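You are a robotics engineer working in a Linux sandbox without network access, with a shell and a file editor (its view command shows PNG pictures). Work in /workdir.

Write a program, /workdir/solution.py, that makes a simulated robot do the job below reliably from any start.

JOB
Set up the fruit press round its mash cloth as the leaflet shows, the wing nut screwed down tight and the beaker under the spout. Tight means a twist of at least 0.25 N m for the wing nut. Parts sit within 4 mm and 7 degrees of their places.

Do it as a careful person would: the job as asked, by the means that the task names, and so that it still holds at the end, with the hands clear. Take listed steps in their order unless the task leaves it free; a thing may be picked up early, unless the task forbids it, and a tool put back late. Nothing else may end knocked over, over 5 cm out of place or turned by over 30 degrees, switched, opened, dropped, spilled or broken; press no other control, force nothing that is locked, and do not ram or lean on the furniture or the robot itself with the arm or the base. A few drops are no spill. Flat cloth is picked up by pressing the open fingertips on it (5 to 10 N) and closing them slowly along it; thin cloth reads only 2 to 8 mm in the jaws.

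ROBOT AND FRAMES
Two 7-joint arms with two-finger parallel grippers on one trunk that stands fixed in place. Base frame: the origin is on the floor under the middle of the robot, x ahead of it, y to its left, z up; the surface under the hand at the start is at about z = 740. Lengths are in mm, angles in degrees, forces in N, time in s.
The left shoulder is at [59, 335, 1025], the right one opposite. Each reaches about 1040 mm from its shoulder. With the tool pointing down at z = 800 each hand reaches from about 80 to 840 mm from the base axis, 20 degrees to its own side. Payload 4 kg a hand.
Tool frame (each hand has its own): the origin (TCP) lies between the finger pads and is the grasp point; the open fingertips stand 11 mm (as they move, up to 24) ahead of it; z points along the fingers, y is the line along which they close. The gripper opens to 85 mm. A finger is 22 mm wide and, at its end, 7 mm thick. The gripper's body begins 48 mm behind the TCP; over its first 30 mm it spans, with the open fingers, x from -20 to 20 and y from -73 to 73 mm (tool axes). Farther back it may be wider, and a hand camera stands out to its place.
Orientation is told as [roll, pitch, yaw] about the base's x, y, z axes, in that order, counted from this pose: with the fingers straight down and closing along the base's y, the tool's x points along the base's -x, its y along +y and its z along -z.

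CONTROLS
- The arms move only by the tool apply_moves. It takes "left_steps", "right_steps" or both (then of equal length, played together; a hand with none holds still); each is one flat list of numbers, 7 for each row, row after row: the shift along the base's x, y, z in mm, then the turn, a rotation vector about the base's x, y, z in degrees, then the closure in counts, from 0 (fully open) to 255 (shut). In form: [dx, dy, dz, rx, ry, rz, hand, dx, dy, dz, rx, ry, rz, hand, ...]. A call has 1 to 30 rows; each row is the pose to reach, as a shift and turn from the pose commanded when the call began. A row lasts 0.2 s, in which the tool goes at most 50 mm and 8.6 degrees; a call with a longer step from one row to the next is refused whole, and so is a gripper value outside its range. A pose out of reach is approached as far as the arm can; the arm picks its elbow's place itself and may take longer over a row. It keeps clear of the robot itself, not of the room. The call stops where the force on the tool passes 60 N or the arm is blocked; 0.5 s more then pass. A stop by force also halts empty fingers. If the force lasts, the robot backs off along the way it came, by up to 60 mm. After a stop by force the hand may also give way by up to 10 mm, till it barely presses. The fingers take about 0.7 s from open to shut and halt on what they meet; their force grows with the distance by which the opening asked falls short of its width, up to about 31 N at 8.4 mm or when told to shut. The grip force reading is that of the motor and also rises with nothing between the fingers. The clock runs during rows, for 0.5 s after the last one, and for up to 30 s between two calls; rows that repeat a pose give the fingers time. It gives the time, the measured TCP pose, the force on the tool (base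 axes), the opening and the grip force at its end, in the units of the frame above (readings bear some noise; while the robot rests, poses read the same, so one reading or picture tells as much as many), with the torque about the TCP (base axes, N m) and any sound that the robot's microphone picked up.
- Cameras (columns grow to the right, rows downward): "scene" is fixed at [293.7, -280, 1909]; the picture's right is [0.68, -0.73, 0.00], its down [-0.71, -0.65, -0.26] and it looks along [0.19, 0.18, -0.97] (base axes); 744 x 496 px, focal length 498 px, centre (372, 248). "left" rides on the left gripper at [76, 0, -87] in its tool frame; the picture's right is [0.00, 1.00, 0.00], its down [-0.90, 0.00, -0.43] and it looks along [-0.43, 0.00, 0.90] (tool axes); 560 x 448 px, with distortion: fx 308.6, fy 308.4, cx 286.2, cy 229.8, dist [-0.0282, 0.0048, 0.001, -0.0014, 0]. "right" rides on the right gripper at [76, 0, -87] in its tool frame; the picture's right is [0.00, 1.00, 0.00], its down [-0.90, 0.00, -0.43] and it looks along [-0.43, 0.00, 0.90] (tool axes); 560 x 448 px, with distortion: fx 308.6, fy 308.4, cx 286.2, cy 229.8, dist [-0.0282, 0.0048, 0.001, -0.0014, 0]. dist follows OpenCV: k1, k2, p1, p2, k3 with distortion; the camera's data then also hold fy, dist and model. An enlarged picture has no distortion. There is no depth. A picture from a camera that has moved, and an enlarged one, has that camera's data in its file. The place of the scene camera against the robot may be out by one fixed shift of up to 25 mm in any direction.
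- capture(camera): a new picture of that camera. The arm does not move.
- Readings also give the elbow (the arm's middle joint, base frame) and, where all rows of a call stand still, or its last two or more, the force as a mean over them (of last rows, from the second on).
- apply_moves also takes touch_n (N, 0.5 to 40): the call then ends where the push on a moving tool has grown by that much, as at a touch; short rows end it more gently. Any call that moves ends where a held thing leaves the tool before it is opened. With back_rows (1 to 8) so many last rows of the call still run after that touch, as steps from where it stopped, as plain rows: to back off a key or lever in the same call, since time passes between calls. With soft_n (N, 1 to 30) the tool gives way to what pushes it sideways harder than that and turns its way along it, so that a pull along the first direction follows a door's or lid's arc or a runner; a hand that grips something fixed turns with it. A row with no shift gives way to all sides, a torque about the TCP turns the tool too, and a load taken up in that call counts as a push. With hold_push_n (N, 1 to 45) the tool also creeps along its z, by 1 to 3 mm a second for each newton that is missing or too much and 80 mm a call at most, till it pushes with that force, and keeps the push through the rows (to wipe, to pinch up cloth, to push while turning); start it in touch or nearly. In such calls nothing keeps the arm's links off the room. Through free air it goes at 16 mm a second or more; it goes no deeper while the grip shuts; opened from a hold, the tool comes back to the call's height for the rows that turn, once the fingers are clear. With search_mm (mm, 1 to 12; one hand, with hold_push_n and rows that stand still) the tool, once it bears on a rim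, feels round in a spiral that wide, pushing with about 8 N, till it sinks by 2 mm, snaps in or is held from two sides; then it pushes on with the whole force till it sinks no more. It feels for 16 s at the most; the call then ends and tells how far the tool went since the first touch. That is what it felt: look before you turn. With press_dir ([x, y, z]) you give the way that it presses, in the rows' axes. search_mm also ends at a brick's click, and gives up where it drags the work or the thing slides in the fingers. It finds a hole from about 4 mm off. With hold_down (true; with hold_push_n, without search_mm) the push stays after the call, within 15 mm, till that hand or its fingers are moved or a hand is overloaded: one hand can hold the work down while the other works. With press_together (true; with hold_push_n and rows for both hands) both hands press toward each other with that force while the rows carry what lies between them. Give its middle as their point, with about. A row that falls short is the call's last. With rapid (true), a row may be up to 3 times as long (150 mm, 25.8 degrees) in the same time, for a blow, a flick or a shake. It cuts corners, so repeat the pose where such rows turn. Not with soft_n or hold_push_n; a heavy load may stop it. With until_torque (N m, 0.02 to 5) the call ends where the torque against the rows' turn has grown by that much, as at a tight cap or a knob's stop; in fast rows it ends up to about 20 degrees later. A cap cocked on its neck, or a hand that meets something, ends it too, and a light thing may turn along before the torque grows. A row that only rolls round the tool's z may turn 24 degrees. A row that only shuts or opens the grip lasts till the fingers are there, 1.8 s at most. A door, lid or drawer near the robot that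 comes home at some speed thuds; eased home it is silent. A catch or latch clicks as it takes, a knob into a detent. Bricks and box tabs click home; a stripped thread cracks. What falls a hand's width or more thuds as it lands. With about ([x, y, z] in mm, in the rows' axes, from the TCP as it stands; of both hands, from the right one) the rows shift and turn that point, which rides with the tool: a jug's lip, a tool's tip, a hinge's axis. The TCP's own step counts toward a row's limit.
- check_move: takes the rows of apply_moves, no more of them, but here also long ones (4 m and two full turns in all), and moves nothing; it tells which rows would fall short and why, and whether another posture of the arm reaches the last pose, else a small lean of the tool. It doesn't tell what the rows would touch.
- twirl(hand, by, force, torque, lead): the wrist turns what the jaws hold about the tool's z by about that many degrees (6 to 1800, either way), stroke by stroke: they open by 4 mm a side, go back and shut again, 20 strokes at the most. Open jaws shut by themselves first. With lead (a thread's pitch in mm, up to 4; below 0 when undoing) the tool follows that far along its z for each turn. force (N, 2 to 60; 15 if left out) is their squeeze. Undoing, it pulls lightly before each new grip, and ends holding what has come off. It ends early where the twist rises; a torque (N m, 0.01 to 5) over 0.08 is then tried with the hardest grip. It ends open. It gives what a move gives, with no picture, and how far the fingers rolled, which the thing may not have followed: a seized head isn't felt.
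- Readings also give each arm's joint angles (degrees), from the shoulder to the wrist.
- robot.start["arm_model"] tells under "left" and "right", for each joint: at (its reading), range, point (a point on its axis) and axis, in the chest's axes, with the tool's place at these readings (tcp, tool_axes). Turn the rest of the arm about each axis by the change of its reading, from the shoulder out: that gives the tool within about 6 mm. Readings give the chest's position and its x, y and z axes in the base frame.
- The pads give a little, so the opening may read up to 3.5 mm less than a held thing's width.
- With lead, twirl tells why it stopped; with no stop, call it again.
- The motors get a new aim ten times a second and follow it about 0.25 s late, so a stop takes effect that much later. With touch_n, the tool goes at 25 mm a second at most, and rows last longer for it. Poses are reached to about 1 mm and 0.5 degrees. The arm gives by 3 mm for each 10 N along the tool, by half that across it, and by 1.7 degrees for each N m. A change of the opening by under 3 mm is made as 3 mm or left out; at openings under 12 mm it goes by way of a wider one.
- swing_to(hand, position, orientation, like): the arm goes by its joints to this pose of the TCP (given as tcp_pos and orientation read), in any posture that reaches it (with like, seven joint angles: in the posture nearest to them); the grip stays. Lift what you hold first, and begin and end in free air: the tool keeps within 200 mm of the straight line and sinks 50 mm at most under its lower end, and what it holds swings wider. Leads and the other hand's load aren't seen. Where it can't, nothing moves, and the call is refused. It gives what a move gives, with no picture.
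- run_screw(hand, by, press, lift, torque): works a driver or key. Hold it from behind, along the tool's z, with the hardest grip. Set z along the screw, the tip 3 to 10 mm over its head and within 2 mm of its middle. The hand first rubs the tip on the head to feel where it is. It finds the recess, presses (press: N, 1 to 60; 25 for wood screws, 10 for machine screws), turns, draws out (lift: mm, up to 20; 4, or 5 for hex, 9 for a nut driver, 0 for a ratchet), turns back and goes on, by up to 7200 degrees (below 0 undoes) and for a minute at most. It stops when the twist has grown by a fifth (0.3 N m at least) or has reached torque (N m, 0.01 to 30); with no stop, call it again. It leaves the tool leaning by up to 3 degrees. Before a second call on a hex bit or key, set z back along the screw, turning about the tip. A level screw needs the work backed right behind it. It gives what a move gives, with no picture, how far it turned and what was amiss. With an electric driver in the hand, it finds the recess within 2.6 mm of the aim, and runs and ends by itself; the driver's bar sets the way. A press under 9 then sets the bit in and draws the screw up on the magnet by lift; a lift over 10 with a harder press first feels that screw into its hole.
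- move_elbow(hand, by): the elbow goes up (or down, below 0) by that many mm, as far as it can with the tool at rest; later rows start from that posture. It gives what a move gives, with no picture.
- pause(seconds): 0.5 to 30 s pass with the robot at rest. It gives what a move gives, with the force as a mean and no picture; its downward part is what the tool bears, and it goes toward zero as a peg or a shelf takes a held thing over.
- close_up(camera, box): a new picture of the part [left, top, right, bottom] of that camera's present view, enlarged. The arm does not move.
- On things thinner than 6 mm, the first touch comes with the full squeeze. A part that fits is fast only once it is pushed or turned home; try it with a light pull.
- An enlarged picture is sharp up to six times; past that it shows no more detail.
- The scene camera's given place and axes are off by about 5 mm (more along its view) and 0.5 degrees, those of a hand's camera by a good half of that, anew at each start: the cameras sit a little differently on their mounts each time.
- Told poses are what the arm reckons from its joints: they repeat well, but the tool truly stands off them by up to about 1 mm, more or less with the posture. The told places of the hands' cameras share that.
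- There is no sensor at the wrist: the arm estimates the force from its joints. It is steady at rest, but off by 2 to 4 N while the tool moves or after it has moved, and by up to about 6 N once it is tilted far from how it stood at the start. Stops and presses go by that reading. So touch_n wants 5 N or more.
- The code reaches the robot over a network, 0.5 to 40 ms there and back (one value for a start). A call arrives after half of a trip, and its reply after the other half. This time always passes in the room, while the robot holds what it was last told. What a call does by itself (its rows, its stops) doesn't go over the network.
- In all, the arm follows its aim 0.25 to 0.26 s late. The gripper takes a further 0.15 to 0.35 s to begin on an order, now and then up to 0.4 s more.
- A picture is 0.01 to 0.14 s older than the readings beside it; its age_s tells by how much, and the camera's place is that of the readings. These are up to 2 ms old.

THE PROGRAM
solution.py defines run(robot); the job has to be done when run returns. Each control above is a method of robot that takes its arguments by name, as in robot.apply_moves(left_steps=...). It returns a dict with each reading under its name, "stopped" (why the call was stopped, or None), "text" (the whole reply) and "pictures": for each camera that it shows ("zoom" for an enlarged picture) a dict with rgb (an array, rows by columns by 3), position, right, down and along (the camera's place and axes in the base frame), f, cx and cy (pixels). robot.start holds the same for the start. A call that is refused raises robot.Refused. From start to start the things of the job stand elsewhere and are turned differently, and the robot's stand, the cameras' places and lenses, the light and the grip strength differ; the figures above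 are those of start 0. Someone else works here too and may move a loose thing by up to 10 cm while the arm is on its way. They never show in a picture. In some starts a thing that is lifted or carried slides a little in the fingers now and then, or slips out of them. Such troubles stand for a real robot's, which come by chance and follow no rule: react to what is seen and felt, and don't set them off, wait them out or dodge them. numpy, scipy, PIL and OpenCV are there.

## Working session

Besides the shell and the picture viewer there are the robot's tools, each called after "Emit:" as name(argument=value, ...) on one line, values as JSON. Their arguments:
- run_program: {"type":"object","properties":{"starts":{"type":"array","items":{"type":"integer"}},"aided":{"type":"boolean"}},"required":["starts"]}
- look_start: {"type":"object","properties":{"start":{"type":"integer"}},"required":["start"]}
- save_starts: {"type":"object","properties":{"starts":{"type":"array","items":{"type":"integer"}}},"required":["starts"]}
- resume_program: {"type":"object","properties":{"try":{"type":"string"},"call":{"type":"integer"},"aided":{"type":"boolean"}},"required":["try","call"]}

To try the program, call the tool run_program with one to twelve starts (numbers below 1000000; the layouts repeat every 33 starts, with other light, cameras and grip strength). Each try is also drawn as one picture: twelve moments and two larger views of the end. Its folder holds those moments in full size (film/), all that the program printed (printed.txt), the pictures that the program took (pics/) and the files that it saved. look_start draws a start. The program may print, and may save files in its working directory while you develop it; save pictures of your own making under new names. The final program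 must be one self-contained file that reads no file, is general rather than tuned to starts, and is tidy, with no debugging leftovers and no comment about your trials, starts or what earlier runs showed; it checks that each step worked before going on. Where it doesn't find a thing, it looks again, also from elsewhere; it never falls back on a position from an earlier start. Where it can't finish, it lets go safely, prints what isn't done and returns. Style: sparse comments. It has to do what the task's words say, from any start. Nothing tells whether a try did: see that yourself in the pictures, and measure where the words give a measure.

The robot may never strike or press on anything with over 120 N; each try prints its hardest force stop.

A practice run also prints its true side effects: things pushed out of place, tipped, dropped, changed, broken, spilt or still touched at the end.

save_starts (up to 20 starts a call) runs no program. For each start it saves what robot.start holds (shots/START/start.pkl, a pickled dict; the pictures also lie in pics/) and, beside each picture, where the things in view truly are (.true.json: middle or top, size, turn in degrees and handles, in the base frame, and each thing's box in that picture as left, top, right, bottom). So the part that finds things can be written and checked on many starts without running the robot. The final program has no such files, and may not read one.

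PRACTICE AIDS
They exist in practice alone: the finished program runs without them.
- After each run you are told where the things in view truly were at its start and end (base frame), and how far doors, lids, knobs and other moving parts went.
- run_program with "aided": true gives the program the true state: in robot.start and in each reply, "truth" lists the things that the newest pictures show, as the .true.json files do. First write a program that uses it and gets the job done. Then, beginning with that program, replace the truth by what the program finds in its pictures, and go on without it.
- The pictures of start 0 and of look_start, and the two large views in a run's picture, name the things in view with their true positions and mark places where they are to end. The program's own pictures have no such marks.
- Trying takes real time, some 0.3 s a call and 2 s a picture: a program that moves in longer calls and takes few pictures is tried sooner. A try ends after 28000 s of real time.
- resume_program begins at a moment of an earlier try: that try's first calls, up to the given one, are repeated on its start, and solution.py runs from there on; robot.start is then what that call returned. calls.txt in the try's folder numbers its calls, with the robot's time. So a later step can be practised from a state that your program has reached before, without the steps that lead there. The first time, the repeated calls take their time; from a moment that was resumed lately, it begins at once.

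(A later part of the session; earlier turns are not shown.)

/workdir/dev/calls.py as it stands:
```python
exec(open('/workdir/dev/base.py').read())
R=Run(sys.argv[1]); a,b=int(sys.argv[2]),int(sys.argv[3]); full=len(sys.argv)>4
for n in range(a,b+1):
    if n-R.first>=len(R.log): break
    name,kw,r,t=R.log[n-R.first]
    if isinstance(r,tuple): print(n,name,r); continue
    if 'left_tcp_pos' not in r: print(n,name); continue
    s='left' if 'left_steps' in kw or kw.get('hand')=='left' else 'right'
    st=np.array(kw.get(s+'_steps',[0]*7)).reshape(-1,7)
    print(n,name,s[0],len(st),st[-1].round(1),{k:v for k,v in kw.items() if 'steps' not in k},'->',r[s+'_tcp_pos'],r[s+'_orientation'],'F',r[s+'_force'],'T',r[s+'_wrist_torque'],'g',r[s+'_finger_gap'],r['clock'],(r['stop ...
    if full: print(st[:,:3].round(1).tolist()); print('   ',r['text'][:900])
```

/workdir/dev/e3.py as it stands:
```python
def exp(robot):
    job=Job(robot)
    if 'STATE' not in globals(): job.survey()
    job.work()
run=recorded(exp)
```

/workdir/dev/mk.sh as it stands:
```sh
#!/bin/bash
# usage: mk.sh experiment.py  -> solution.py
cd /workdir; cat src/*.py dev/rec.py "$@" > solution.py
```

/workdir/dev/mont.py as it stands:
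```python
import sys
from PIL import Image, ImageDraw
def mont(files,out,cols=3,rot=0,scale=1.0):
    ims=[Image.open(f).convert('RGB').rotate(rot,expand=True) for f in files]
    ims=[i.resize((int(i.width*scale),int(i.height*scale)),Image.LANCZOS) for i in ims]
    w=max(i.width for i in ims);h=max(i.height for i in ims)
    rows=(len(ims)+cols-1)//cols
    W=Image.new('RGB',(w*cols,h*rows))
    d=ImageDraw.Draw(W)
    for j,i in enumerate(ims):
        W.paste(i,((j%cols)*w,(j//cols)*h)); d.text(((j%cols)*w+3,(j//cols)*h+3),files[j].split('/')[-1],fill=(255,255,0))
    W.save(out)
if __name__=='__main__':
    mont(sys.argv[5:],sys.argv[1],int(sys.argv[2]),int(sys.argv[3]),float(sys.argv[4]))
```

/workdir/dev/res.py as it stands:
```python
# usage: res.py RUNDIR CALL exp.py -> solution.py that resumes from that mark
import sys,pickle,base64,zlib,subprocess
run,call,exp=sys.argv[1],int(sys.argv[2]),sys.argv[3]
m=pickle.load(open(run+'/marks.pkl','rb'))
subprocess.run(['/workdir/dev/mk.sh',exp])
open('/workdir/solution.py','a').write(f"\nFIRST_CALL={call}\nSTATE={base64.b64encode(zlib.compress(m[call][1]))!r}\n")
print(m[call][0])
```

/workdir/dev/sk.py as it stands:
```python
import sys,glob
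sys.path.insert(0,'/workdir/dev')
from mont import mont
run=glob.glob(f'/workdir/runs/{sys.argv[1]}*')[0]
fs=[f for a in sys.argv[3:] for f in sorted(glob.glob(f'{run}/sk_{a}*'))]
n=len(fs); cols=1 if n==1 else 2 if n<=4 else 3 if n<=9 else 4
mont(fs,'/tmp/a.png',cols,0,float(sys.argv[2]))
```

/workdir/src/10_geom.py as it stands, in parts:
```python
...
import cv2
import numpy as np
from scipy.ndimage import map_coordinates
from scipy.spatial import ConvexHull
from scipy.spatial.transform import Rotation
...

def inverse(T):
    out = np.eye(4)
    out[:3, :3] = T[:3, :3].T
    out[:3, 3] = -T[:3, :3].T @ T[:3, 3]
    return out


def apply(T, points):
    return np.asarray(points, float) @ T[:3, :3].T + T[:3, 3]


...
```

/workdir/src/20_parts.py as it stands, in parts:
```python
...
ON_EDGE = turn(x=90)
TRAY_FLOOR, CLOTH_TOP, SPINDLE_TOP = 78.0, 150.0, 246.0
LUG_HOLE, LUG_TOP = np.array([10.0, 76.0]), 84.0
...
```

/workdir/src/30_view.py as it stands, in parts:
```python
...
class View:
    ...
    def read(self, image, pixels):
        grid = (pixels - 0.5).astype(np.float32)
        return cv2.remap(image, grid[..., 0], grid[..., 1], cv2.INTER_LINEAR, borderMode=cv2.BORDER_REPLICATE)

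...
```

```bash
cd /workdir; cat runs/014_start2/notes.txt | head -150
```

```text
[72] MARK step
[72] === staple right cost 0.8 width 30 lean 8 clock 131.1
[76] confirm staple [-0.3   0.35 -0.06 -0.   -0.   -0.4 ] e0.62 c0.71
[79]   gripped gap 29.9 of 30 force [ 0.4 -0.5  0. ] off [-0.12  0.74  0.88 -0.16 -0.18  0.02]
[83]   hold [ 0.51 -0.06  0.33  0.1  -0.04 -0.12] e0.63/0.57 gap 29.9 f [ 0.6  1.3 -0.5]
[86]   hold [ 0.46 -0.    0.32  0.06 -0.2  -0.1 ] e0.73/0.66 gap 29.9 f [ 0.6 -1.4  0.1]
[86]   assembly [ 0.42 -0.34 -0.45 -0.01  0.08  0.  ] e0.75
[86]   lugs [  9.48  76.22 162.   -10.2   76.35 162.  ]
[89]   hold [ 0.47 -0.    0.34  0.02 -0.06 -0.19] e0.71/0.65 gap 29.9 f [-0.5 -0.3  1.7]
[89]   assembly [-0.37  0.21 -0.6  -0.01  0.04 -0.04] e0.70
[89]   lugs [  9.29  75.87 162.   -10.23  76.16 162.  ]
[89]   line up [ 0.06  0.17  0.19  0.1   0.09 -0.35] lag [ 0.    0.72  0.06 -0.07  0.22 -0.19]
[89] MARK lower
[90]   lowered:  left 0.8 force [-2.3  1.   3.8] lag [-0.41  0.49  1.76 -0.17  0.03  0.16]
[92]   hold [ 0.65  0.02  0.26  0.07 -0.37 -0.1 ] e0.65/0.44 gap 29.9 f [-2.3  1.   3.8]
[92]   assembly [ 0.31  0.02 -0.6  -0.02  0.03 -0.06] e0.67
[92]   lugs [  9.02  76.14 162.   -10.38  76.5  162.  ]
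[92]   seat error [ 0.15 -0.71 -1.56  0.13  0.03 -0.44]
[93]   let go: gap 36.0 force [-0.5  1.3  0.5] way [-22.58  -0.11  53.42]
[96]   assembly [-0.03 -0.11 -0.32 -0.01  0.07  0.17] e0.75
[96] VERIFY staple [ 0.25  0.89 -0.5   0.09 -0.15 -0.41] e0.69 level [-0.13  0.78 -0.01  0.   -0.   -0.16] e0.68
[96] MARK step
[96] === staple right cost 0.7 width 30 lean 8 clock 161.9
[99] confirm staple [ 0.03  0.01 -0.06 -0.   -0.   -0.15] e0.67 c0.47
[102]   gripped gap 29.9 of 30 force [ 0.8 -0.9  0.3] off [-0.53  0.01  0.5   0.01  0.15  0.01]
[106]   hold [ 0.64 -0.07  0.54 -0.01  0.03 -0.02] e0.62/0.31 gap 29.9 f [-0.1  0.1 -1.8]
[109]   hold [ 0.45  0.01  0.45  0.02  0.57 -0.11] e0.72/0.47 gap 29.9 f [-0.2  0.1 -0.7]
[109]   assembly [ 0.17 -0.45 -0.05  0.01  0.04 -0.04] e0.73
[109]   lugs [-11.12 -75.62 162.    10.44 -75.89 162.  ]
[112]   hold [ 0.54  0.01  0.45  0.08  0.42 -0.1 ] e0.68/0.62 gap 29.9 f [ 0.8 -0.1  0.7]
[112]   assembly [ 0.39  0.28 -0.17  0.01  0.06 -0.02] e0.72
[112]   lugs [-11.08 -75.62 162.    10.41 -75.91 162.  ]
[112]   line up [ 0.18  0.07  0.05 -0.06 -0.23 -0.16] lag [-0.38  0.33  0.49 -0.12 -0.06  0.3 ]
[112] MARK lower
[113]   lowered:  left 1.2 force [ 0.5 -1.2  1.6] lag [-0.23  0.72  2.15  0.05  0.07 -0.13]
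[115]   hold [ 0.43  0.06  0.37  0.19  0.69 -0.27] e0.63/0.34 gap 29.9 f [ 0.5 -1.2  1.6]
[115]   assembly [-0.31 -0.53 -0.17 -0.01  0.04  0.13] e0.72
[115]   lugs [-11.16 -74.96 162.    10.36 -75.3  162.  ]
[115]   seat error [-0.44 -0.76 -1.78 -0.05 -0.16  0.23]
[116]   let go: gap 36.0 force [ 1.5 -0.9 -1.8] way [ 0.  0. 58.]
[119]   assembly [ 0.07  0.41 -0.1  -0.01  0.04 -0.12] e0.69
[119] VERIFY staple [-0.2   0.71 -0.52 -0.56  0.48 -0.33] e0.63 level [ 0.14  0.57 -0.01 -0.    0.01 -0.67] e0.63
[119] MARK step
[119] === half board right cost 1.4 width 14 lean 8 clock 187.6
[121] confirm half board [ 0.82 -0.14  0.03  0.    0.    0.18] e0.87 c0.97
[124]   gripped gap 14.0 of 14 force [0.6 0.3 0.1] off [-0.22  0.55  0.36 -0.33  0.02  0.21]
[127]   hold [-0.14  0.05  0.02  0.16 -0.14 -0.06] e0.81/0.75 gap 14.0 f [ 0.3  0.5 -2.7]
[129]   hold [-0.02  0.   -0.18  0.16 -0.03 -0.08] e0.85/0.79 gap 14.0 f [-1.7 -0.2 -2. ]
[129]   assembly [-0.05  0.18 -0.26  0.01 -0.04  0.02] e0.60
[132]   hold [-0.02  0.07 -0.17  0.3  -0.08 -0.15] e0.81/0.76 gap 14.0 f [ 0.2 -1.9 -0.5]
[132]   assembly [-0.21 -0.13 -0.46 -0.01 -0.04 -0.09] e0.62
[132]   line up [ 0.1  -0.26  0.09 -0.2  -0.14 -0.19] lag [-0.9   0.47 -0.08  0.19 -0.05 -0.15]
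[132] MARK lower
[133]   lowered:  left -0.9 force [ 0.2 -1.4 -0.5] lag [-0.63  0.51  0.1   0.4   0.08  0.05]
[134]   hold [-0.04  0.06 -0.2   0.25  0.09 -0.14] e0.81/0.75 gap 14.0 f [ 0.2 -1.4 -0.5]
[134]   assembly [ 0.32  0.18 -0.48 -0.02 -0.04  0.07] e0.56
[134]   seat error [ 0.59 -0.99  0.71 -0.45 -0.12 -0.03]
[135]   let go: gap 20.5 force [ 0.4 -1.3  0.2] way [-23.29   0.31  53.12]
[137]   assembly [-0.34 -0.1  -0.39 -0.03 -0.02 -0.13] e0.71
[137] VERIFY half board [ 0.96 -0.14 -1.24  0.07 -0.65  0.01] e0.80 level [ 0.64  0.   -0.07 -0.02 -0.01 -0.14] e0.72
[137] MARK step
[137] === half board left cost 1.7 width 14 lean 8 clock 219.3
[140] confirm half board [ 0.29 -0.1   0.05  0.   -0.   -0.13] e0.83 c0.98
[143]   gripped gap 14.0 of 14 force [-1.7  0.7  3.3] off [ 0.71  0.12 -0.26 -0.13  0.16  0.15]
[146]   hold [ 0.42 -0.21 -0.01 -0.08 -0.14 -0.01] e0.79/0.74 gap 14.0 f [-1.7  0.5  1.6]
[148]   hold [ 0.49 -0.26 -0.14 -0.32 -0.03 -0.15] e0.74/0.70 gap 14.0 f [-2.2 -2.2  1.2]
[148]   assembly [-0.31  0.12 -0.87 -0.02  0.03 -0.02] e0.55
[151]   hold [ 0.47 -0.32 -0.28 -0.2  -0.01 -0.  ] e0.71/0.68 gap 14.0 f [ 0.   0.6 -0.6]
[151]   assembly [-0.    0.14 -0.92 -0.04  0.03  0.  ] e0.58
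[151]   line up [-0.12 -0.1  -0.26 -0.07  0.06  0.09] lag [ 0.53  0.08 -0.06 -0.22 -0.09  0.28]
[151] MARK lower
[152]   lowered:  left -0.9 force [-1.9 -1.   0.6] lag [0.64 0.08 0.11 0.14 0.16 0.13]
[153]   hold [ 0.49 -0.14 -0.08  0.03 -0.32 -0.18] e0.69/0.65 gap 14.0 f [-1.9 -1.   0.6]
[153]   assembly [ 0.21 -0.08 -1.26 -0.    0.02  0.17] e0.58
[153]   seat error [-0.41 -0.49  1.38 -0.25 -0.29  0.02]
[154]   let go: gap 20.5 force [-1.9 -1.   1. ] way [-21.84  -1.62  53.71]
[156]   assembly [-0.2  -0.08 -1.03 -0.04  0.02 -0.03] e0.64
[156] VERIFY half board [-0.2  -0.84 -0.5  -1.03  0.98 -0.04] e0.62 level [ 0.11 -0.43 -0.06 -0.02  0.01  0.08] e0.56
[156] MARK step
[156] === lower block left cost 0.9 width 14 lean 8 clock 255.6
[158] confirm notched block [-0.32  0.66  0.12 -0.    0.    0.03] e0.79 c0.97
[161]   gripped gap 14.0 of 14 force [ 0.7 -2.8  4. ] off [ 0.53 -0.04 -0.47  0.1  -0.    0.03]
[164]   hold [-0.61 -0.2  -0.77 -0.    0.48 -0.21] e0.74/0.73 gap 14.0 f [-1.8 -1.7  0.1]
[166]   hold [-0.58 -0.18 -0.65 -0.02  0.34 -0.14] e0.71/0.69 gap 14.0 f [-0.5 -1.1  3.8]
[166]   assembly [-0.66 -0.05 -1.05 -0.06  0.    0.13] e0.53
[168]   hold [-0.57 -0.15 -0.63 -0.01  0.49 -0.21] e0.75/0.74 gap 14.0 f [ 1.  -1.3  1.3]
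[168]   assembly [ 0.34 -0.09 -1.06 -0.05  0.    0.04] e0.53
[168]   line up [-0.14 -0.12 -0.58 -0.11 -0.01  0.01] lag [ 0.99  0.04  0.25  0.01  0.27 -0.27]
[168] MARK lower
[169]   lowered:  left -0.6 force [-1.2 -2.3  4.4] lag [0.91 0.38 0.4  0.32 0.29 0.31]
[170]   hold [-0.58 -0.15 -0.63 -0.01  0.54 -0.2 ] e0.74/0.73 gap 14.0 f [-1.2 -2.3  4.4]
[170]   assembly [ 0.17  0.06 -1.29 -0.08  0.03  0.09] e0.49
[170]   seat error [-0.33 -0.36  1.16 -0.38 -0.27 -0.35]
[171]   let go: gap 20.2 force [-1.1 -2.1  3.1] way [  0.06 -21.15  54.  ]
[173]   assembly [ 0.4  -0.06 -1.65 -0.09 -0.1  -0.31] e0.50
[173] VERIFY lower block [ 0.37  1.01 -5.45 -0.   -0.98  0.44] e0.72 level [ 0.22  0.07 -0.02  0.   -0.01  0.11] e0.71
[173] MARK step
[173] === lower block left cost 1.1 width 14 lean 8 clock 284.2
[175] confirm notched block [ 0.01  1.28  0.12 -0.    0.    0.1 ] e0.78 c0.98
[178]   gripped gap 14.0 of 14 force [-1.7  0.4  2. ] off [ 0.97  0.27 -0.47  0.32 -0.05 -0.04]
[181]   hold [-0.77 -0.21 -0.85 -0.02  0.39 -0.11] e0.80/0.79 gap 14.0 f [ 0.4 -1.9  0.5]
[183]   hold [-0.6  -0.2  -1.69 -0.02  1.16 -0.15] e0.78/0.78 gap 14.0 f [-1.2 -1.6  0.6]
[183]   assembly [-0.28  0.09 -1.57 -0.11 -0.01  0.02] e0.34
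[185]   hold [-0.76 -0.22 -1.76 -0.08  2.01 -0.07] e0.78/0.80 gap 14.0 f [ 3.5 -2.   7.9]
[185]   assembly [ 0.98 -0.63  0.47 -0.04 -0.05  0.22] e0.18
[185] Traceback (most recent call last):
  File "solution.py", line 1727, in run
    try: fn(r)
         ~~^^^
  File "solution.py", line 1735, in exp
    job.work()
    ~~~~~~~~^^
  File "solution.py", line 1674, in work
    self.serve(self.open_places(step))
    ~~~~~~~~~~^^^^^^^^^^^^^^^^^^^^^^^^
  File "solution.py", line 1663, in serve
    self.put(arm, spot_of(place, self.base.pose), move.target, place)
    ~~~~~~~~^^^^^^^^^^^^^^^^^^^^^^^^^^^^^^^^^^^^^^^^^^^^^^^^^^^^^^^^^
  File "solution.py", line 1594, in put
    seat = self.line_up(arm, spot, goal, place)
  File "solution.py", line 1569, in line_up
    seat = self.sight(arm, goal, place)
  File "solution.py", line 1559, in sight
    self.check_assembly(views)
    ~~~~~~~~~~~~~~~~~~~^^^^^^^
  File "solution.py", line 1537, in check_assembly
    raise Setback("the press is not where it was")
<run_path>.Setback: the press is not where it was
```

```bash
cd /workdir; python dev/sk.py 014 0.75 156 168 173 175 183 185 2>&1; ls runs/014_start2 | tail -12; python dev/calls.py 014 176 185
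```

```text
sk_148_sight0.jpg
sk_151_sight0.jpg
sk_153_sight0.jpg
sk_156_verify0.jpg
sk_158_confirm0.jpg
sk_166_sight0.jpg
sk_168_sight0.jpg
sk_170_sight0.jpg
sk_173_verify0.jpg
sk_175_confirm0.jpg
sk_183_sight0.jpg
solution.py
176 apply_moves l 3 [  0.    0.7 -13.2  -0.    0.    0.  159. ] {} -> [430.1, -195.3, 805.4] [-0.3, 8.1, -168.6] F [0.2, 0.1, 0.4] T [-0.07, -0.02, 0.07] g 32.0 290.4 
177 apply_moves l 8 [  0.   0. -32.   0.   0.   0. 159.] {'touch_n': 8} -> [430.0, -194.9, 772.7] [-0.3, 8.1, -168.6] F [-1.7, 0.3, 1.9] T [0.01, -0.23, -0.02] g 32.0 292.5 
178 apply_moves l 2 [  0.   0.   0.   0.   0.   0. 255.] {} -> [430.0, -194.9, 772.7] [-0.3, 8.1, -168.6] F [-1.7, 0.4, 2.0] T [0.02, -0.23, -0.03] g 14.0 294.1 
179 apply_moves l 6 [  0.   0.  25.   0.   0.   0. 255.] {} -> [429.4, -195.2, 798.8] [-0.3, 8.1, -168.6] F [-0.7, -1.9, 0.8] T [0.31, -0.07, -0.1] g 14.0 295.8 
180 apply_moves l 3 [  0.   0.  20.   0.   0.   0. 255.] {} -> [430.3, -195.2, 818.4] [-0.3, 8.1, -168.6] F [0.4, -1.9, 0.5] T [0.27, 0.1, 0.03] g 14.0 296.9 
181 capture
182 apply_moves l 21 [102.  206.4 157.9  -0.3   0.3  79.8 255. ] {} -> [531.3, 10.9, 975.7] [-0.3, 7.6, -88.7] F [-1.2, -1.6, 0.6] T [0.23, -0.07, -0.06] g 14.0 301.9 
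183 capture
184 apply_moves l 9 [-15.6  -1.6 -32.1  -0.8  -0.2  -0.  255. ] {'touch_n': 10} -> [517.2, 9.5, 946.9] [0.1, 7.3, -88.9] F [3.5, -2.0, 7.9] T [0.33, 0.2, 0.07] g 14.0 304.6 
185 capture
```

View /tmp/a.png

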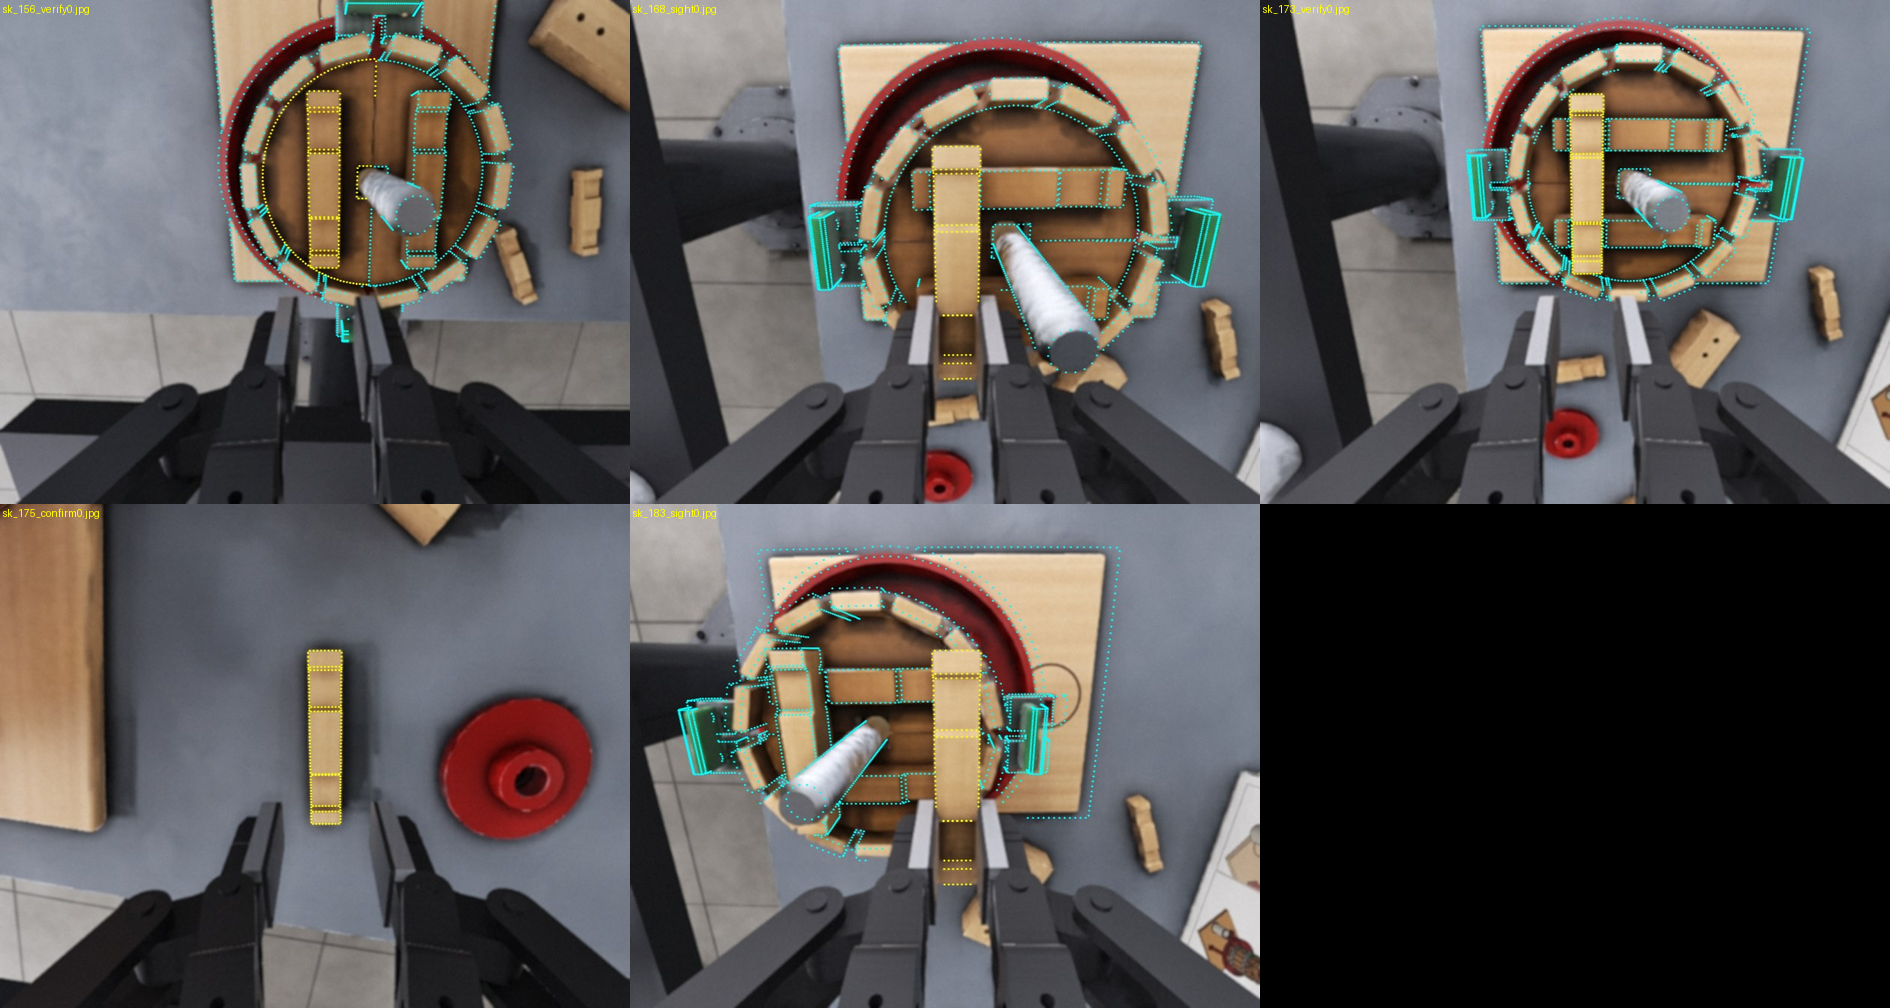

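```bash
cd /workdir; python - <<'E'
import pickle,numpy as np
m=pickle.load(open('/workdir/runs/014_start2/marks.pkl','rb'))
for k,(n,b) in m.items():
    st=pickle.loads(b); print(k,n,np.linalg.det(st['things'][0][1])-1)
p='/workdir/src/10_geom.py'; s=open(p).read()
old=s[s.index("def inverse(T):"):s.index("def apply(T")]
s=s.replace(old,"")
s=s.replace("import numpy as np\n","import numpy as np\nfrom numpy.linalg import inv as inverse\n")
open(p,'w').write(s)
p='/workdir/src/20_parts.py'; s=open(p).read()
s=s.replace("78.0, 150.0, 246.0","78.0, 148.0, 246.0")
open(p,'w').write(s)
E
python dev/res.py runs/014_start2 119 dev/e3.py; head -5 runs/014_start2/calls.txt; tail -3 runs/014_start2/calls.txt
```

```text
72 step 3.4920955016559674e-12
89 lower 3.1428859514903706e-11
96 step 2.828599576787383e-10
112 lower 2.5457393970640396e-09
119 step 2.2911655461754776e-08
132 lower 2.0620491647527217e-07
137 step 1.8558457806072681e-06
151 lower 1.6702736015616892e-05
156 step 0.0001503346678632944
168 lower 0.0013538259146810283
173 step 0.012250624495447893
step
1 4.8 s apply_moves
2 10.9 s apply_moves
3 10.9 s capture
4 13.5 s apply_moves
5 13.5 s capture
183 301.9 s capture
184 304.6 s apply_moves
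185 304.6 s capture
```

Emit:
resume_program(try="014_start2", call=119)

```text
start 2: the program ran to its end; ended at 372 s after 99 calls; force stops 0; side effects: none; picture: runs/015_start2/film.png
truly, at the start (base frame, mm): press base middle [516.0, 35.0, 863.0], turned 91.0 degrees; basket half middle [599.0, 227.0, 786.0], turned 94.0 degrees; locking staple middle [603.0, -146.0, 767.0], turned -117.0 degrees; basket half middle [442.0, 443.0, 786.0], turned -15.0 degrees; locking staple middle [574.0, -203.0, 767.0], turned -117.0 degrees; half board middle [408.0, 237.0, 753.0], turned -5.0 degrees; half board middle [607.0, 417.0, 753.0], turned -121.0 degrees; notched block middle [399.0, -132.0, 750.0], turned -153.0 degrees; notched block middle [730.0, -102.0, 750.0], turned -68.0 degrees; notched block middle [535.0, -416.0, 750.0], turned -131.0 degrees; notched block middle [453.0, -191.0, 750.0], turned 11.0 degrees; pressure plate middle [454.0, -289.0, 750.0], turned 59.0 degrees; juice beaker middle [735.0, -333.0, 766.0], turned 54.0 degrees; wing nut middle [611.0, -306.0, 755.0], turned -90.0 degrees; staple block middle [588.0, -175.0, 755.0], turned -117.0 degrees
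truly, at the end (base frame, mm): press base middle [516.0, 35.0, 863.0], turned 91.0 degrees; basket half middle [488.0, 67.0, 864.0], turned 92.0 degrees; locking staple middle [565.0, 36.0, 899.0], turned -89.0 degrees; basket half middle [490.0, 1.0, 864.0], turned -89.0 degrees; locking staple middle [413.0, 33.0, 899.0], turned -89.0 degrees; half board middle [490.0, 7.0, 901.0], turned -89.0 degrees; half board middle [489.0, 62.0, 901.0], turned 91.0 degrees; notched block middle [466.0, 33.0, 918.0], turned 91.0 degrees; notched block middle [730.0, -102.0, 750.0], turned -68.0 degrees; notched block middle [490.0, 11.0, 932.0], turned 1.0 degrees; notched block middle [514.0, 34.0, 918.0], turned 91.0 degrees; pressure plate middle [454.0, -289.0, 750.0], turned 59.0 degrees; juice beaker middle [735.0, -333.0, 766.0], turned 54.0 degrees; wing nut middle [611.0, -306.0, 755.0], turned -90.0 degrees; staple block middle [588.0, -175.0, 755.0], turned -117.0 degrees; leaflet middle [902.0, -251.0, 873.0], turned -94.0 degrees
Traceback (most recent call last):
  File "solution.py", line 1721, in run
    try: fn(r)
         ~~^^^
  File "solution.py", line 1729, in exp
    job.work()
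    ~~~~~~~~^^
  File "solution.py", line 1668, in work
    self.serve(self.open_places(step))
    ~~~~~~~~~~^^^^^^^^^^^^^^^^^^^^^^^^
  File "solution.py", line 1651, in serve
    self.take(thing, move)
    ~~~~~~~~~^^^^^^^^^^^^^
  File "solution.py", line 1490, in take
    self.travel(arm, raised(thing.pose @ on_thing, LIFT))
    ~~~~~~~~~~~^^^^^^^^^^^^^^^^^^^^^^^^^^^^^^^^^^^^^^^^^^
  File "solution.py", line 1341, in travel
    self.go(arm, pose)
    ~~~~~~~^^^^^^^^^^^
  File "solution.py", line 1352, in go
    raise Setback(f"the arm was stopped: {trouble}")
<run_path>.Setback: the arm was stopped: out of reach
calls 218 real time 206 cpu 17
```

```bash
cd /workdir; cat runs/015_start2/notes.txt | grep -v "MARK lower" | cut -c1-170
```

```text
[119] MARK step
[119] === half board right cost 1.5 width 14 lean 8 clock 187.6
[121] confirm half board [ 0.61  0.21  0.05 -0.    0.    0.21] e0.88 c0.98
[124]   gripped gap 14.0 of 14 force [0.3 0.6 0.7] off [-0.36  0.73 -0.13 -0.25  0.09  0.21]
[127]   hold [-0.72  0.04 -0.41  0.19 -0.02 -0.16] e0.82/0.77 gap 14.0 f [ 0.2 -0.2 -1.7]
[130]   hold [-0.52  0.05 -0.54  0.21  0.07 -0.22] e0.75/0.71 gap 14.0 f [-0.9  0.9 -1.1]
[130]   assembly [-0.2   0.07 -0.31  0.02 -0.04 -0.05] e0.58
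[133]   hold [-0.59  0.1  -0.6   0.35  0.04 -0.22] e0.74/0.71 gap 14.0 f [ 1.  -0.5 -0.6]
[133]   assembly [-0.13 -0.02 -0.53 -0.02 -0.03  0.06] e0.61
[133]   line up [ 0.14  0.13  0.26 -0.27 -0.12  0.16] lag [-0.47  0.26  0.19  0.26 -0.03 -0.11]
[134]   lowered:  left 0.6 force [-0.2 -1.6  3.1] lag [-0.49  0.51  1.56 -0.06  0.18 -0.25]
[135]   hold [-0.63  0.07 -0.59  0.35  0.18 -0.18] e0.79/0.75 gap 14.0 f [-0.2 -1.6  3.1]
[135]   assembly [ 0.07 -0.16 -0.48 -0.02 -0.04 -0.01] e0.57
[135]   seat error [ 0.51 -0.56 -1.09  0.17 -0.22  0.3 ]
[136]   let go: gap 20.5 force [ 0.5 -0.9  0.2] way [-21.89   1.02  53.7 ]
[138]   assembly [-0.13 -0.02 -0.41 -0.03 -0.03 -0.12] e0.68
[138] VERIFY half board [ 0.76  0.    0.59 -0.05 -0.57 -0.27] e0.80 level [ 0.57  0.18  0.03  0.   -0.02 -0.39] e0.79
[138] MARK step
[138] === half board left cost 2.1 width 14 lean 8 clock 220.9
[141] confirm half board [ 0.32 -0.14  0.06  0.   -0.   -0.05] e0.84 c0.98
[144]   gripped gap 14.0 of 14 force [0.3 0.  2.6] off [ 0.4  -0.09  0.25 -0.1   0.26 -0.06]
[147]   hold [ 0.2  -0.2   0.21 -0.12 -0.23  0.01] e0.79/0.74 gap 14.0 f [0.4 0.  0.4]
[149]   hold [ 0.33 -0.26  0.03 -0.33 -0.15 -0.11] e0.78/0.73 gap 14.0 f [-0.4 -1.   0.9]
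[149]   assembly [-0.38  0.25 -0.37 -0.03  0.03  0.09] e0.51
[152]   hold [ 0.31 -0.32 -0.09 -0.28 -0.07 -0.01] e0.74/0.69 gap 14.0 f [-1.8  1.3  0.8]
[152]   assembly [ 0.09  0.   -0.52 -0.04  0.04  0.01] e0.55
[152]   line up [ 0.09  0.21 -0.29  0.06  0.06  0.11] lag [ 0.64 -0.68 -0.19 -0.09 -0.02  0.19]
[153]   lowered: stopped in row 10  left 10.6 force [-1.3  1.1  0.8] lag [ 0.94  0.71 -0.    0.15 -0.18  0.23]
[155]   hold [ 0.61 -1.35 -0.52 -3.39 -0.58 -0.3 ] e0.53/0.67 gap 14.4 f [-1.5  0.2  1.6]
[155]   assembly [-0.18 -0.01 -0.41 -0.06  0.04  0.01] e0.51
[155]   line up [ 0.06  1.2  -1.51  3.08 -0.33  0.17] lag [ 0.74  0.31  0.15 -0.05 -0.18  0.1 ]
[157]   hold [ 0.61 -1.64 -0.49 -3.9  -0.6  -0.41] e0.76/0.71 gap 14.4 f [-1.3 -0.9  1.9]
[157]   assembly [ 0.26 -0.21 -0.31 -0.04  0.03  0.06] e0.53
[157]   line up [ 0.01  0.5  -0.35  0.51 -0.09  0.12] lag [ 0.9  -0.39  0.36  0.04  0.01 -0.11]
[158]   lowered:  left 0.7 force [-3.7 -0.1  4.8] lag [ 1.03 -0.24  1.66  0.02  0.21  0.35]
[159]   hold [ 0.66 -1.47 -0.51 -3.4  -0.73 -0.47] e0.71/0.65 gap 14.4 f [-3.7 -0.1  4.8]
[159]   assembly [ 0.18 -0.01 -0.5  -0.05  0.03  0.04] e0.50
[159]   seat error [-0.94 -1.09 -0.82 -0.07 -0.21 -0.43]
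[160]   let go: gap 20.5 force [-2.4 -0.6  2.5] way [-22.54 -11.48  52.19]
[162]   assembly [-0.2   0.24 -0.64 -0.04  0.05 -0.2 ] e0.58
[162] VERIFY half board [ 0.33 -0.98  1.24 -1.    1.17  0.07] e0.54 level [ 1.29 -0.57 -0.01 -0.   -0.01  0.19] e0.63
[162] MARK step
[162] === lower block left cost 0.8 width 14 lean 4 clock 262.4
[164] confirm notched block [ 0.43  0.99  0.09 -0.    0.    0.07] e0.79 c0.97
[167]   gripped gap 14.0 of 14 force [-1.8 -1.3  2.3] off [ 0.84 -0.21  0.88  0.08 -0.09  0.26]
[170]   hold [-0.59 -0.25  0.09 -0.01  0.13 -0.29] e0.77/0.72 gap 14.0 f [-1.7 -0.5  1. ]
[172]   hold [-0.81 -0.19  0.03  0.    0.4  -0.26] e0.80/0.75 gap 14.0 f [-1.5 -0.6 -0.5]
[172]   assembly [-0.45 -0.07 -0.06 -0.04  0.03  0.  ] e0.55
[174]   hold [-0.83 -0.19  0.04 -0.01  0.55 -0.24] e0.80/0.75 gap 14.0 f [-0.4  0.9  1.7]
[174]   assembly [-0.15  0.26  0.03 -0.06  0.03  0.08] e0.52
[174]   line up [-0.02  0.21 -0.2  -0.18  0.02  0.05] lag [0.8  0.13 0.08 0.14 0.24 0.14]
[175]   lowered:  left 1.6 force [-0.3 -0.5  3.9] lag [ 1.49 -0.33  2.61  0.51  0.23  0.09]
[176]   hold [-0.83 -0.18 -0.01 -0.02  0.53 -0.23] e0.77/0.65 gap 14.0 f [-0.3 -0.5  3.9]
[176]   assembly [ 0.28  0.19 -0.16 -0.07  0.02  0.04] e0.51
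[176]   seat error [-1.41  0.24 -2.26 -0.65 -0.18 -0.03]
[177]   let go: gap 20.2 force [-0.8  0.   0.1] way [ 0.51 -9.86 57.15]
[179]   assembly [-0.06 -0.23 -0.26 -0.05  0.02 -0.05] e0.57
[179] VERIFY lower block [-0.32 -0.83  1.29  0.26 -0.41  0.02] e0.75 level [-0.74 -0.76  0.05  0.    0.02 -0.03] e0.72
[179] MARK step
[179] === lower block left cost 0.8 width 14 lean 4 clock 290.9
[182] confirm notched block [-0.45  0.29  0.06 -0.    0.    0.03] e0.68 c0.97
[185]   gripped gap 14.0 of 14 force [ 1.8 -1.   2.8] off [ 0.68 -0.09  0.57  0.02 -0.08  0.31]
[188]   hold [ 0.48 -0.14  0.08 -0.02  0.17  0.06] e0.73/0.67 gap 14.0 f [-0.9 -1.3  1. ]
[191]   hold [ 0.26 -0.13  0.15 -0.03  0.42 -0.15] e0.78/0.73 gap 14.0 f [0.6 0.1 2.2]
[191]   assembly [-0.03 -0.08  0.04 -0.05  0.05  0.13] e0.55
[193]   hold [ 0.28 -0.15  0.14 -0.04  0.47 -0.13] e0.82/0.68 gap 14.0 f [-0.8 -1.7  1.8]
[193]   assembly [ 0.44  0.11 -0.29 -0.03  0.05  0.08] e0.51
[193]   line up [-0.02  0.17  0.32 -0.08  0.01  0.11] lag [ 0.95 -0.46  0.27  0.07  0.15  0.19]
[194]   lowered:  left 0.3 force [-1.9 -1.5  6.4] lag [ 1.02 -0.34  1.31  0.26  0.14  0.08]
[195]   hold [ 0.3  -0.17  0.09 -0.03  0.45 -0.13] e0.80/0.66 gap 14.0 f [-1.9 -1.5  6.4]
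[195]   assembly [-0.08  0.23 -0.26 -0.04  0.05 -0.04] e0.49
[195]   seat error [-0.94  0.35 -1.1  -0.24 -0.1  -0.1 ]
[196]   let go: gap 20.5 force [-0.7 -1.   4.1] way [  0.59 -11.3   56.89]
[198]   assembly [-0.42 -0.18 -0.28 -0.04  0.04 -0.08] e0.59
[198] VERIFY lower block [-0.04 -0.67  0.99  0.04 -0.02  0.05] e0.73 level [-0.27 -0.25  0.04  0.    0.01 -0.03] e0.71
[198] MARK step
[198] === upper block right cost 1.0 width 14 lean 4 clock 327.0
[201] confirm notched block [-0.13  0.83  0.04  0.   -0.    0.07] e0.86 c0.96
[204]   gripped gap 14.0 of 14 force [-0.5 -1.3 -1. ] off [-0.01  0.48 -0.1  -0.31  0.09 -0.1 ]
[207]   hold [ 0.16 -0.02 -0.42  0.02 -0.34 -0.16] e0.81/0.77 gap 14.0 f [-0.8 -0.7 -2.8]
[209]   hold [ 0.13 -0.08 -0.46 -0.01 -0.42 -0.19] e0.76/0.74 gap 14.0 f [-1.3 -2.1 -0.7]
[209]   assembly [ 0.75 -0.55 -0.08 -0.01 -0.03 -0.04] e0.67
[211]   hold [ 0.23 -0.03 -0.47  0.02 -0.51 -0.18] e0.82/0.79 gap 14.0 f [-1.8 -0.4 -0.3]
[211]   assembly [ 0.2   0.06  0.03 -0.01 -0.02  0.04] e0.68
[211]   line up [-0.08 -0.05 -0.1  -0.02 -0.15  0.07] lag [ 0.04  0.66  0.07 -0.13 -0.02 -0.15]
[212]   lowered:  left 0.6 force [-0.9 -1.4  2.5] lag [-0.04  0.65  1.63  0.19 -0.16 -0.3 ]
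[213]   hold [ 0.11 -0.05 -0.42  0.02 -0.41 -0.14] e0.80/0.77 gap 14.0 f [-0.9 -1.4  2.5]
[213]   assembly [ 0.06  0.17  0.07 -0.01 -0.01 -0.04] e0.64
[213]   seat error [-0.17 -0.6  -1.3  -0.31  0.23  0.26]
[214]   let go: gap 20.5 force [-0.4 -1.5 -0.3] way [-13.83  -0.83  56.32]
[216]   assembly [-0.11  0.   -0.12 -0.01 -0.01 -0.05] e0.70
[216] VERIFY upper block [ 0.57 -0.54  0.88 -0.11  0.27 -0.02] e0.86 level [ 0.57 -0.29  0.04  0.01  0.   -0.08] e0.84
[216] MARK step
[216] === upper block left cost 1.5 width 14 lean 24 clock 362.9
[218] the arm was stopped: out of reach
[218] Traceback (most recent call last):
  File "solution.py", line 1721, in run
    try: fn(r)
         ~~^^^
  File "solution.py", line 1729, in exp
    job.work()
    ~~~~~~~~^^
  File "solution.py", line 1668, in work
    self.serve(self.open_places(step))
    ~~~~~~~~~~^^^^^^^^^^^^^^^^^^^^^^^^
  File "solution.py", line 1651, in serve
    self.take(thing, move)
    ~~~~~~~~~^^^^^^^^^^^^^
  File "solution.py", line 1490, in take
    self.travel(arm, raised(thing.pose @ on_thing, LIFT))
    ~~~~~~~~~~~^^^^^^^^^^^^^^^^^^^^^^^^^^^^^^^^^^^^^^^^^^
  File "solution.py", line 1341, in travel
    self.go(arm, pose)
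    ~~~~~~~^^^^^^^^^^^
  File "solution.py", line 1352, in go
    raise Setback(f"the arm was stopped: {trouble}")
<run_path>.Setback: the arm was stopped: out of reach
```

```bash
cd /workdir; python dev/calls.py 015 217 218 f | cut -c1-1800; python dev/calls.py 015 153 153 f | cut -c1-1500
```

```text
217 apply_moves r 16 [-122.2 -529.    69.    -2.     4.2   48.7  195. ] {} -> [329.4, -519.6, 1080.1] [0.1, 0.3, -130.4] F [-1.3, 0.2, -0.5] T [0.01, -0.17, -0.1] g 20.2 367.1 
[[-3.7, -13.2, 2.0], [-10.0, -40.3, 5.5], [-19.3, -81.1, 10.8], [-28.7, -121.8, 16.1], [-38.0, -162.5, 21.4], [-47.4, -203.2, 26.7], [-56.7, -244.0, 32.0], [-66.1, -284.7, 37.3], [-75.4, -325.4, 42.6], [-84.8, -366.1, 47.8], [-94.1, -406.9, 53.1], [-103.5, -447.6, 58.4], [-112.9, -488.3, 63.7], [-119.1, -515.4, 67.2], [-122.2, -529.0, 69.0], [-122.2, -529.0, 69.0]]
    clock: 367.1
left_tcp_pos: [330.8, 519.7, 1079.9]
left_orientation: [0.0, 0.0, 130.1]
left_force: [0.8, -0.8, -0.7]
left_wrist_torque: [0.19, 0.05, 0.09]
left_finger_gap: 20.5
left_grasp_force: 0.0
left_joint angles: [74.8, -29.7, 76.8, 98.9, 28.9, 88.8, 49.3]
left_elbow: [16.8, 528.9, 1393.2]
right_tcp_pos: [329.4, -519.6, 1080.1]
right_orientation: [0.1, 0.3, -130.4]
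right_force: [-1.3, 0.2, -0.5]
right_wrist_torque: [0.01, -0.17, -0.1]
right_finger_gap: 20.2
right_grasp_force: 0.0
right_joint angles: [-10.3, 2.1, 26.6, 98.3, -1.3, 79.7, 86.7]
right_elbow: [77.1, -338.8, 1445.1]
right joints allow a turn about the tool's z of: [260.0, -80.0]
chest position: [0.1, 0.1, 1024.8]
chest axes: [[1.0, 0.0, 0.0], [0.0, 1.0, 0.0], [0.0, 0.0, 1.0]]
218 apply_moves l 23 [ 387.  -585.7 -263.4  -20.7  -12.4  -17.9  159. ] {} -> [685.2, -14.4, 879.4] [-0.2, 22.2, 110.0] F [-1.4, 0.7, -0.6] T [-0.08, -0.25, 0.17] g 32.4 371.9 
[[8.4, -11.8, -4.4], [23.5, -34.7, -13.0], [46.2, -69.2, -26.0], [69.0, -103.6, -38.9], [91.7, -138.0, -51.8], [114.4, -172.5, -64.8], [137.1, -206.9, -77.7], [159.8, -241.3, -90.6], [182.5, -275.8, -103.6], [205.3, -310.2, -116.5], [228.0, -344.6, -129.5], [250.7, -379.1, -142.4], [273.4, -413.5, -155.3], [296.1, -447.9, -168.3], [318.8, -482.4, -181.2], [341.6, -516.8, -194.1], [364.3, -551.2, -207.1], [379.4, -574.2, -215.7], [387.0, -585.7, -220.0], [387.0, -585.7, -230.9], [387.0, -585.7, -252.6], [387.0, -585.7, -263.4], [387.0, -585.7, -263.4]]
    clock: 371.9
left_tcp_pos: [685.2, -14.4, 879.4]
left_orientation: [-0.2, 22.2, 110.0]
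left_force: [-1.4, 0.7, -0.6]
left_wrist_torque: [-0.08, -0.25, 0.17]
left_finger_gap: 32.4
left_grasp_force: 0.1
left_joint angles: [175.2, -75.0, 94.7, 59.5, 68.9, 72.3, 16.1]
left_elbow: [463.8, 351.0, 1140.0]
left hand out of reach, approached as far as the arm can: row 17 (row 17: joint 1 at its end (1 is at the shoulder); short by 21.0 mm and 1.0 degrees)
right_tcp_pos: [329.8, -519.3, 1080.2]
right_orientation: [0.1, 0.3, -130.4]
right_force: [-1.2, 0.1, -0.6]
right_wrist_torque: [0.05, -0.26, -0.06]
right_finger_gap: 20.2
right_grasp_force: 0.1
right_joint angles: [-10.3, 2.1, 26.6, 98.3, -1.2, 79.7, 86.6]
right_elbow: [77.1, -338.8, 1445.1]
left joints allow a turn about the tool's z of: [160.0, -190.0]
chest position: [0.1, 0.1, 1024.8]
chest axes: [[1.0, 0.0, 0.0], [0.0, 1.0, 0.0], [0.0, 0.0
153 apply_moves l 13 [  0.1   0.1 -26.2   0.1   0.1   0.1 255. ] {'touch_n': 9} -> [463.4, 58.3, 942.4] [-0.5, 8.3, -178.5] F [-1.3, 1.1, 0.8] T [-0.01, -0.11, 0.04] g 14.4 252.3 stopped in row 10 (left hand):
[[0.1, 0.1, 0.0], [0.1, 0.1, -3.2], [0.1, 0.1, -7.2], [0.1, 0.1, -11.2], [0.1, 0.1, -13.2], [0.1, 0.1, -15.2], [0.1, 0.1, -17.2], [0.1, 0.1, -19.2], [0.1, 0.1, -21.2], [0.1, 0.1, -23.2], [0.1, 0.1, -24.7], [0.1, 0.1, -26.2], [0.1, 0.1, -26.2]]
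    clock: 252.3
left_tcp_pos: [463.4, 58.3, 942.4]
left_orientation: [-0.5, 8.3, -178.5]
left_force: [-1.3, 1.1, 0.8]
left_wrist_torque: [-0.01, -0.11, 0.04]
left_finger_gap: 14.4
left_grasp_force: 33.2
left_joint angles: [82.5, 47.2, 82.5, 96.2, -47.9, 72.0, 5.6]
left_elbow: [112.1, 21.2, 1306.0]
right_tcp_pos: [329.7, -519.6, 1080.2]
right_orientation: [0.0, 0.1, -130.1]
right_force: [-0.3, -0.2, 1.2]
right_wrist_torque: [0.01, -0.3, -0.16]
right_finger_gap: 20.5
right_grasp_force: 0.1
right_joint angles: [-24.6, 2.5, 11.5, 97.7, -0.6, 79.9, 86.0]
right_elbow: [76.1, -343.0, 1445.0]
left joints allow a turn about the tool's z of: [260.0, -200.0]
chest position: [0.1, 0.2, 1024.8]
chest axes: [[1.0, 0.0, 0.0], [0.0, 1.0, -0.0001], [0.0, 0.0001, 1.0]]
stopped in row 10 (left hand): the force on the tool changed by as much as was asked; the commanded pose now lies on the row's line, as far a
```

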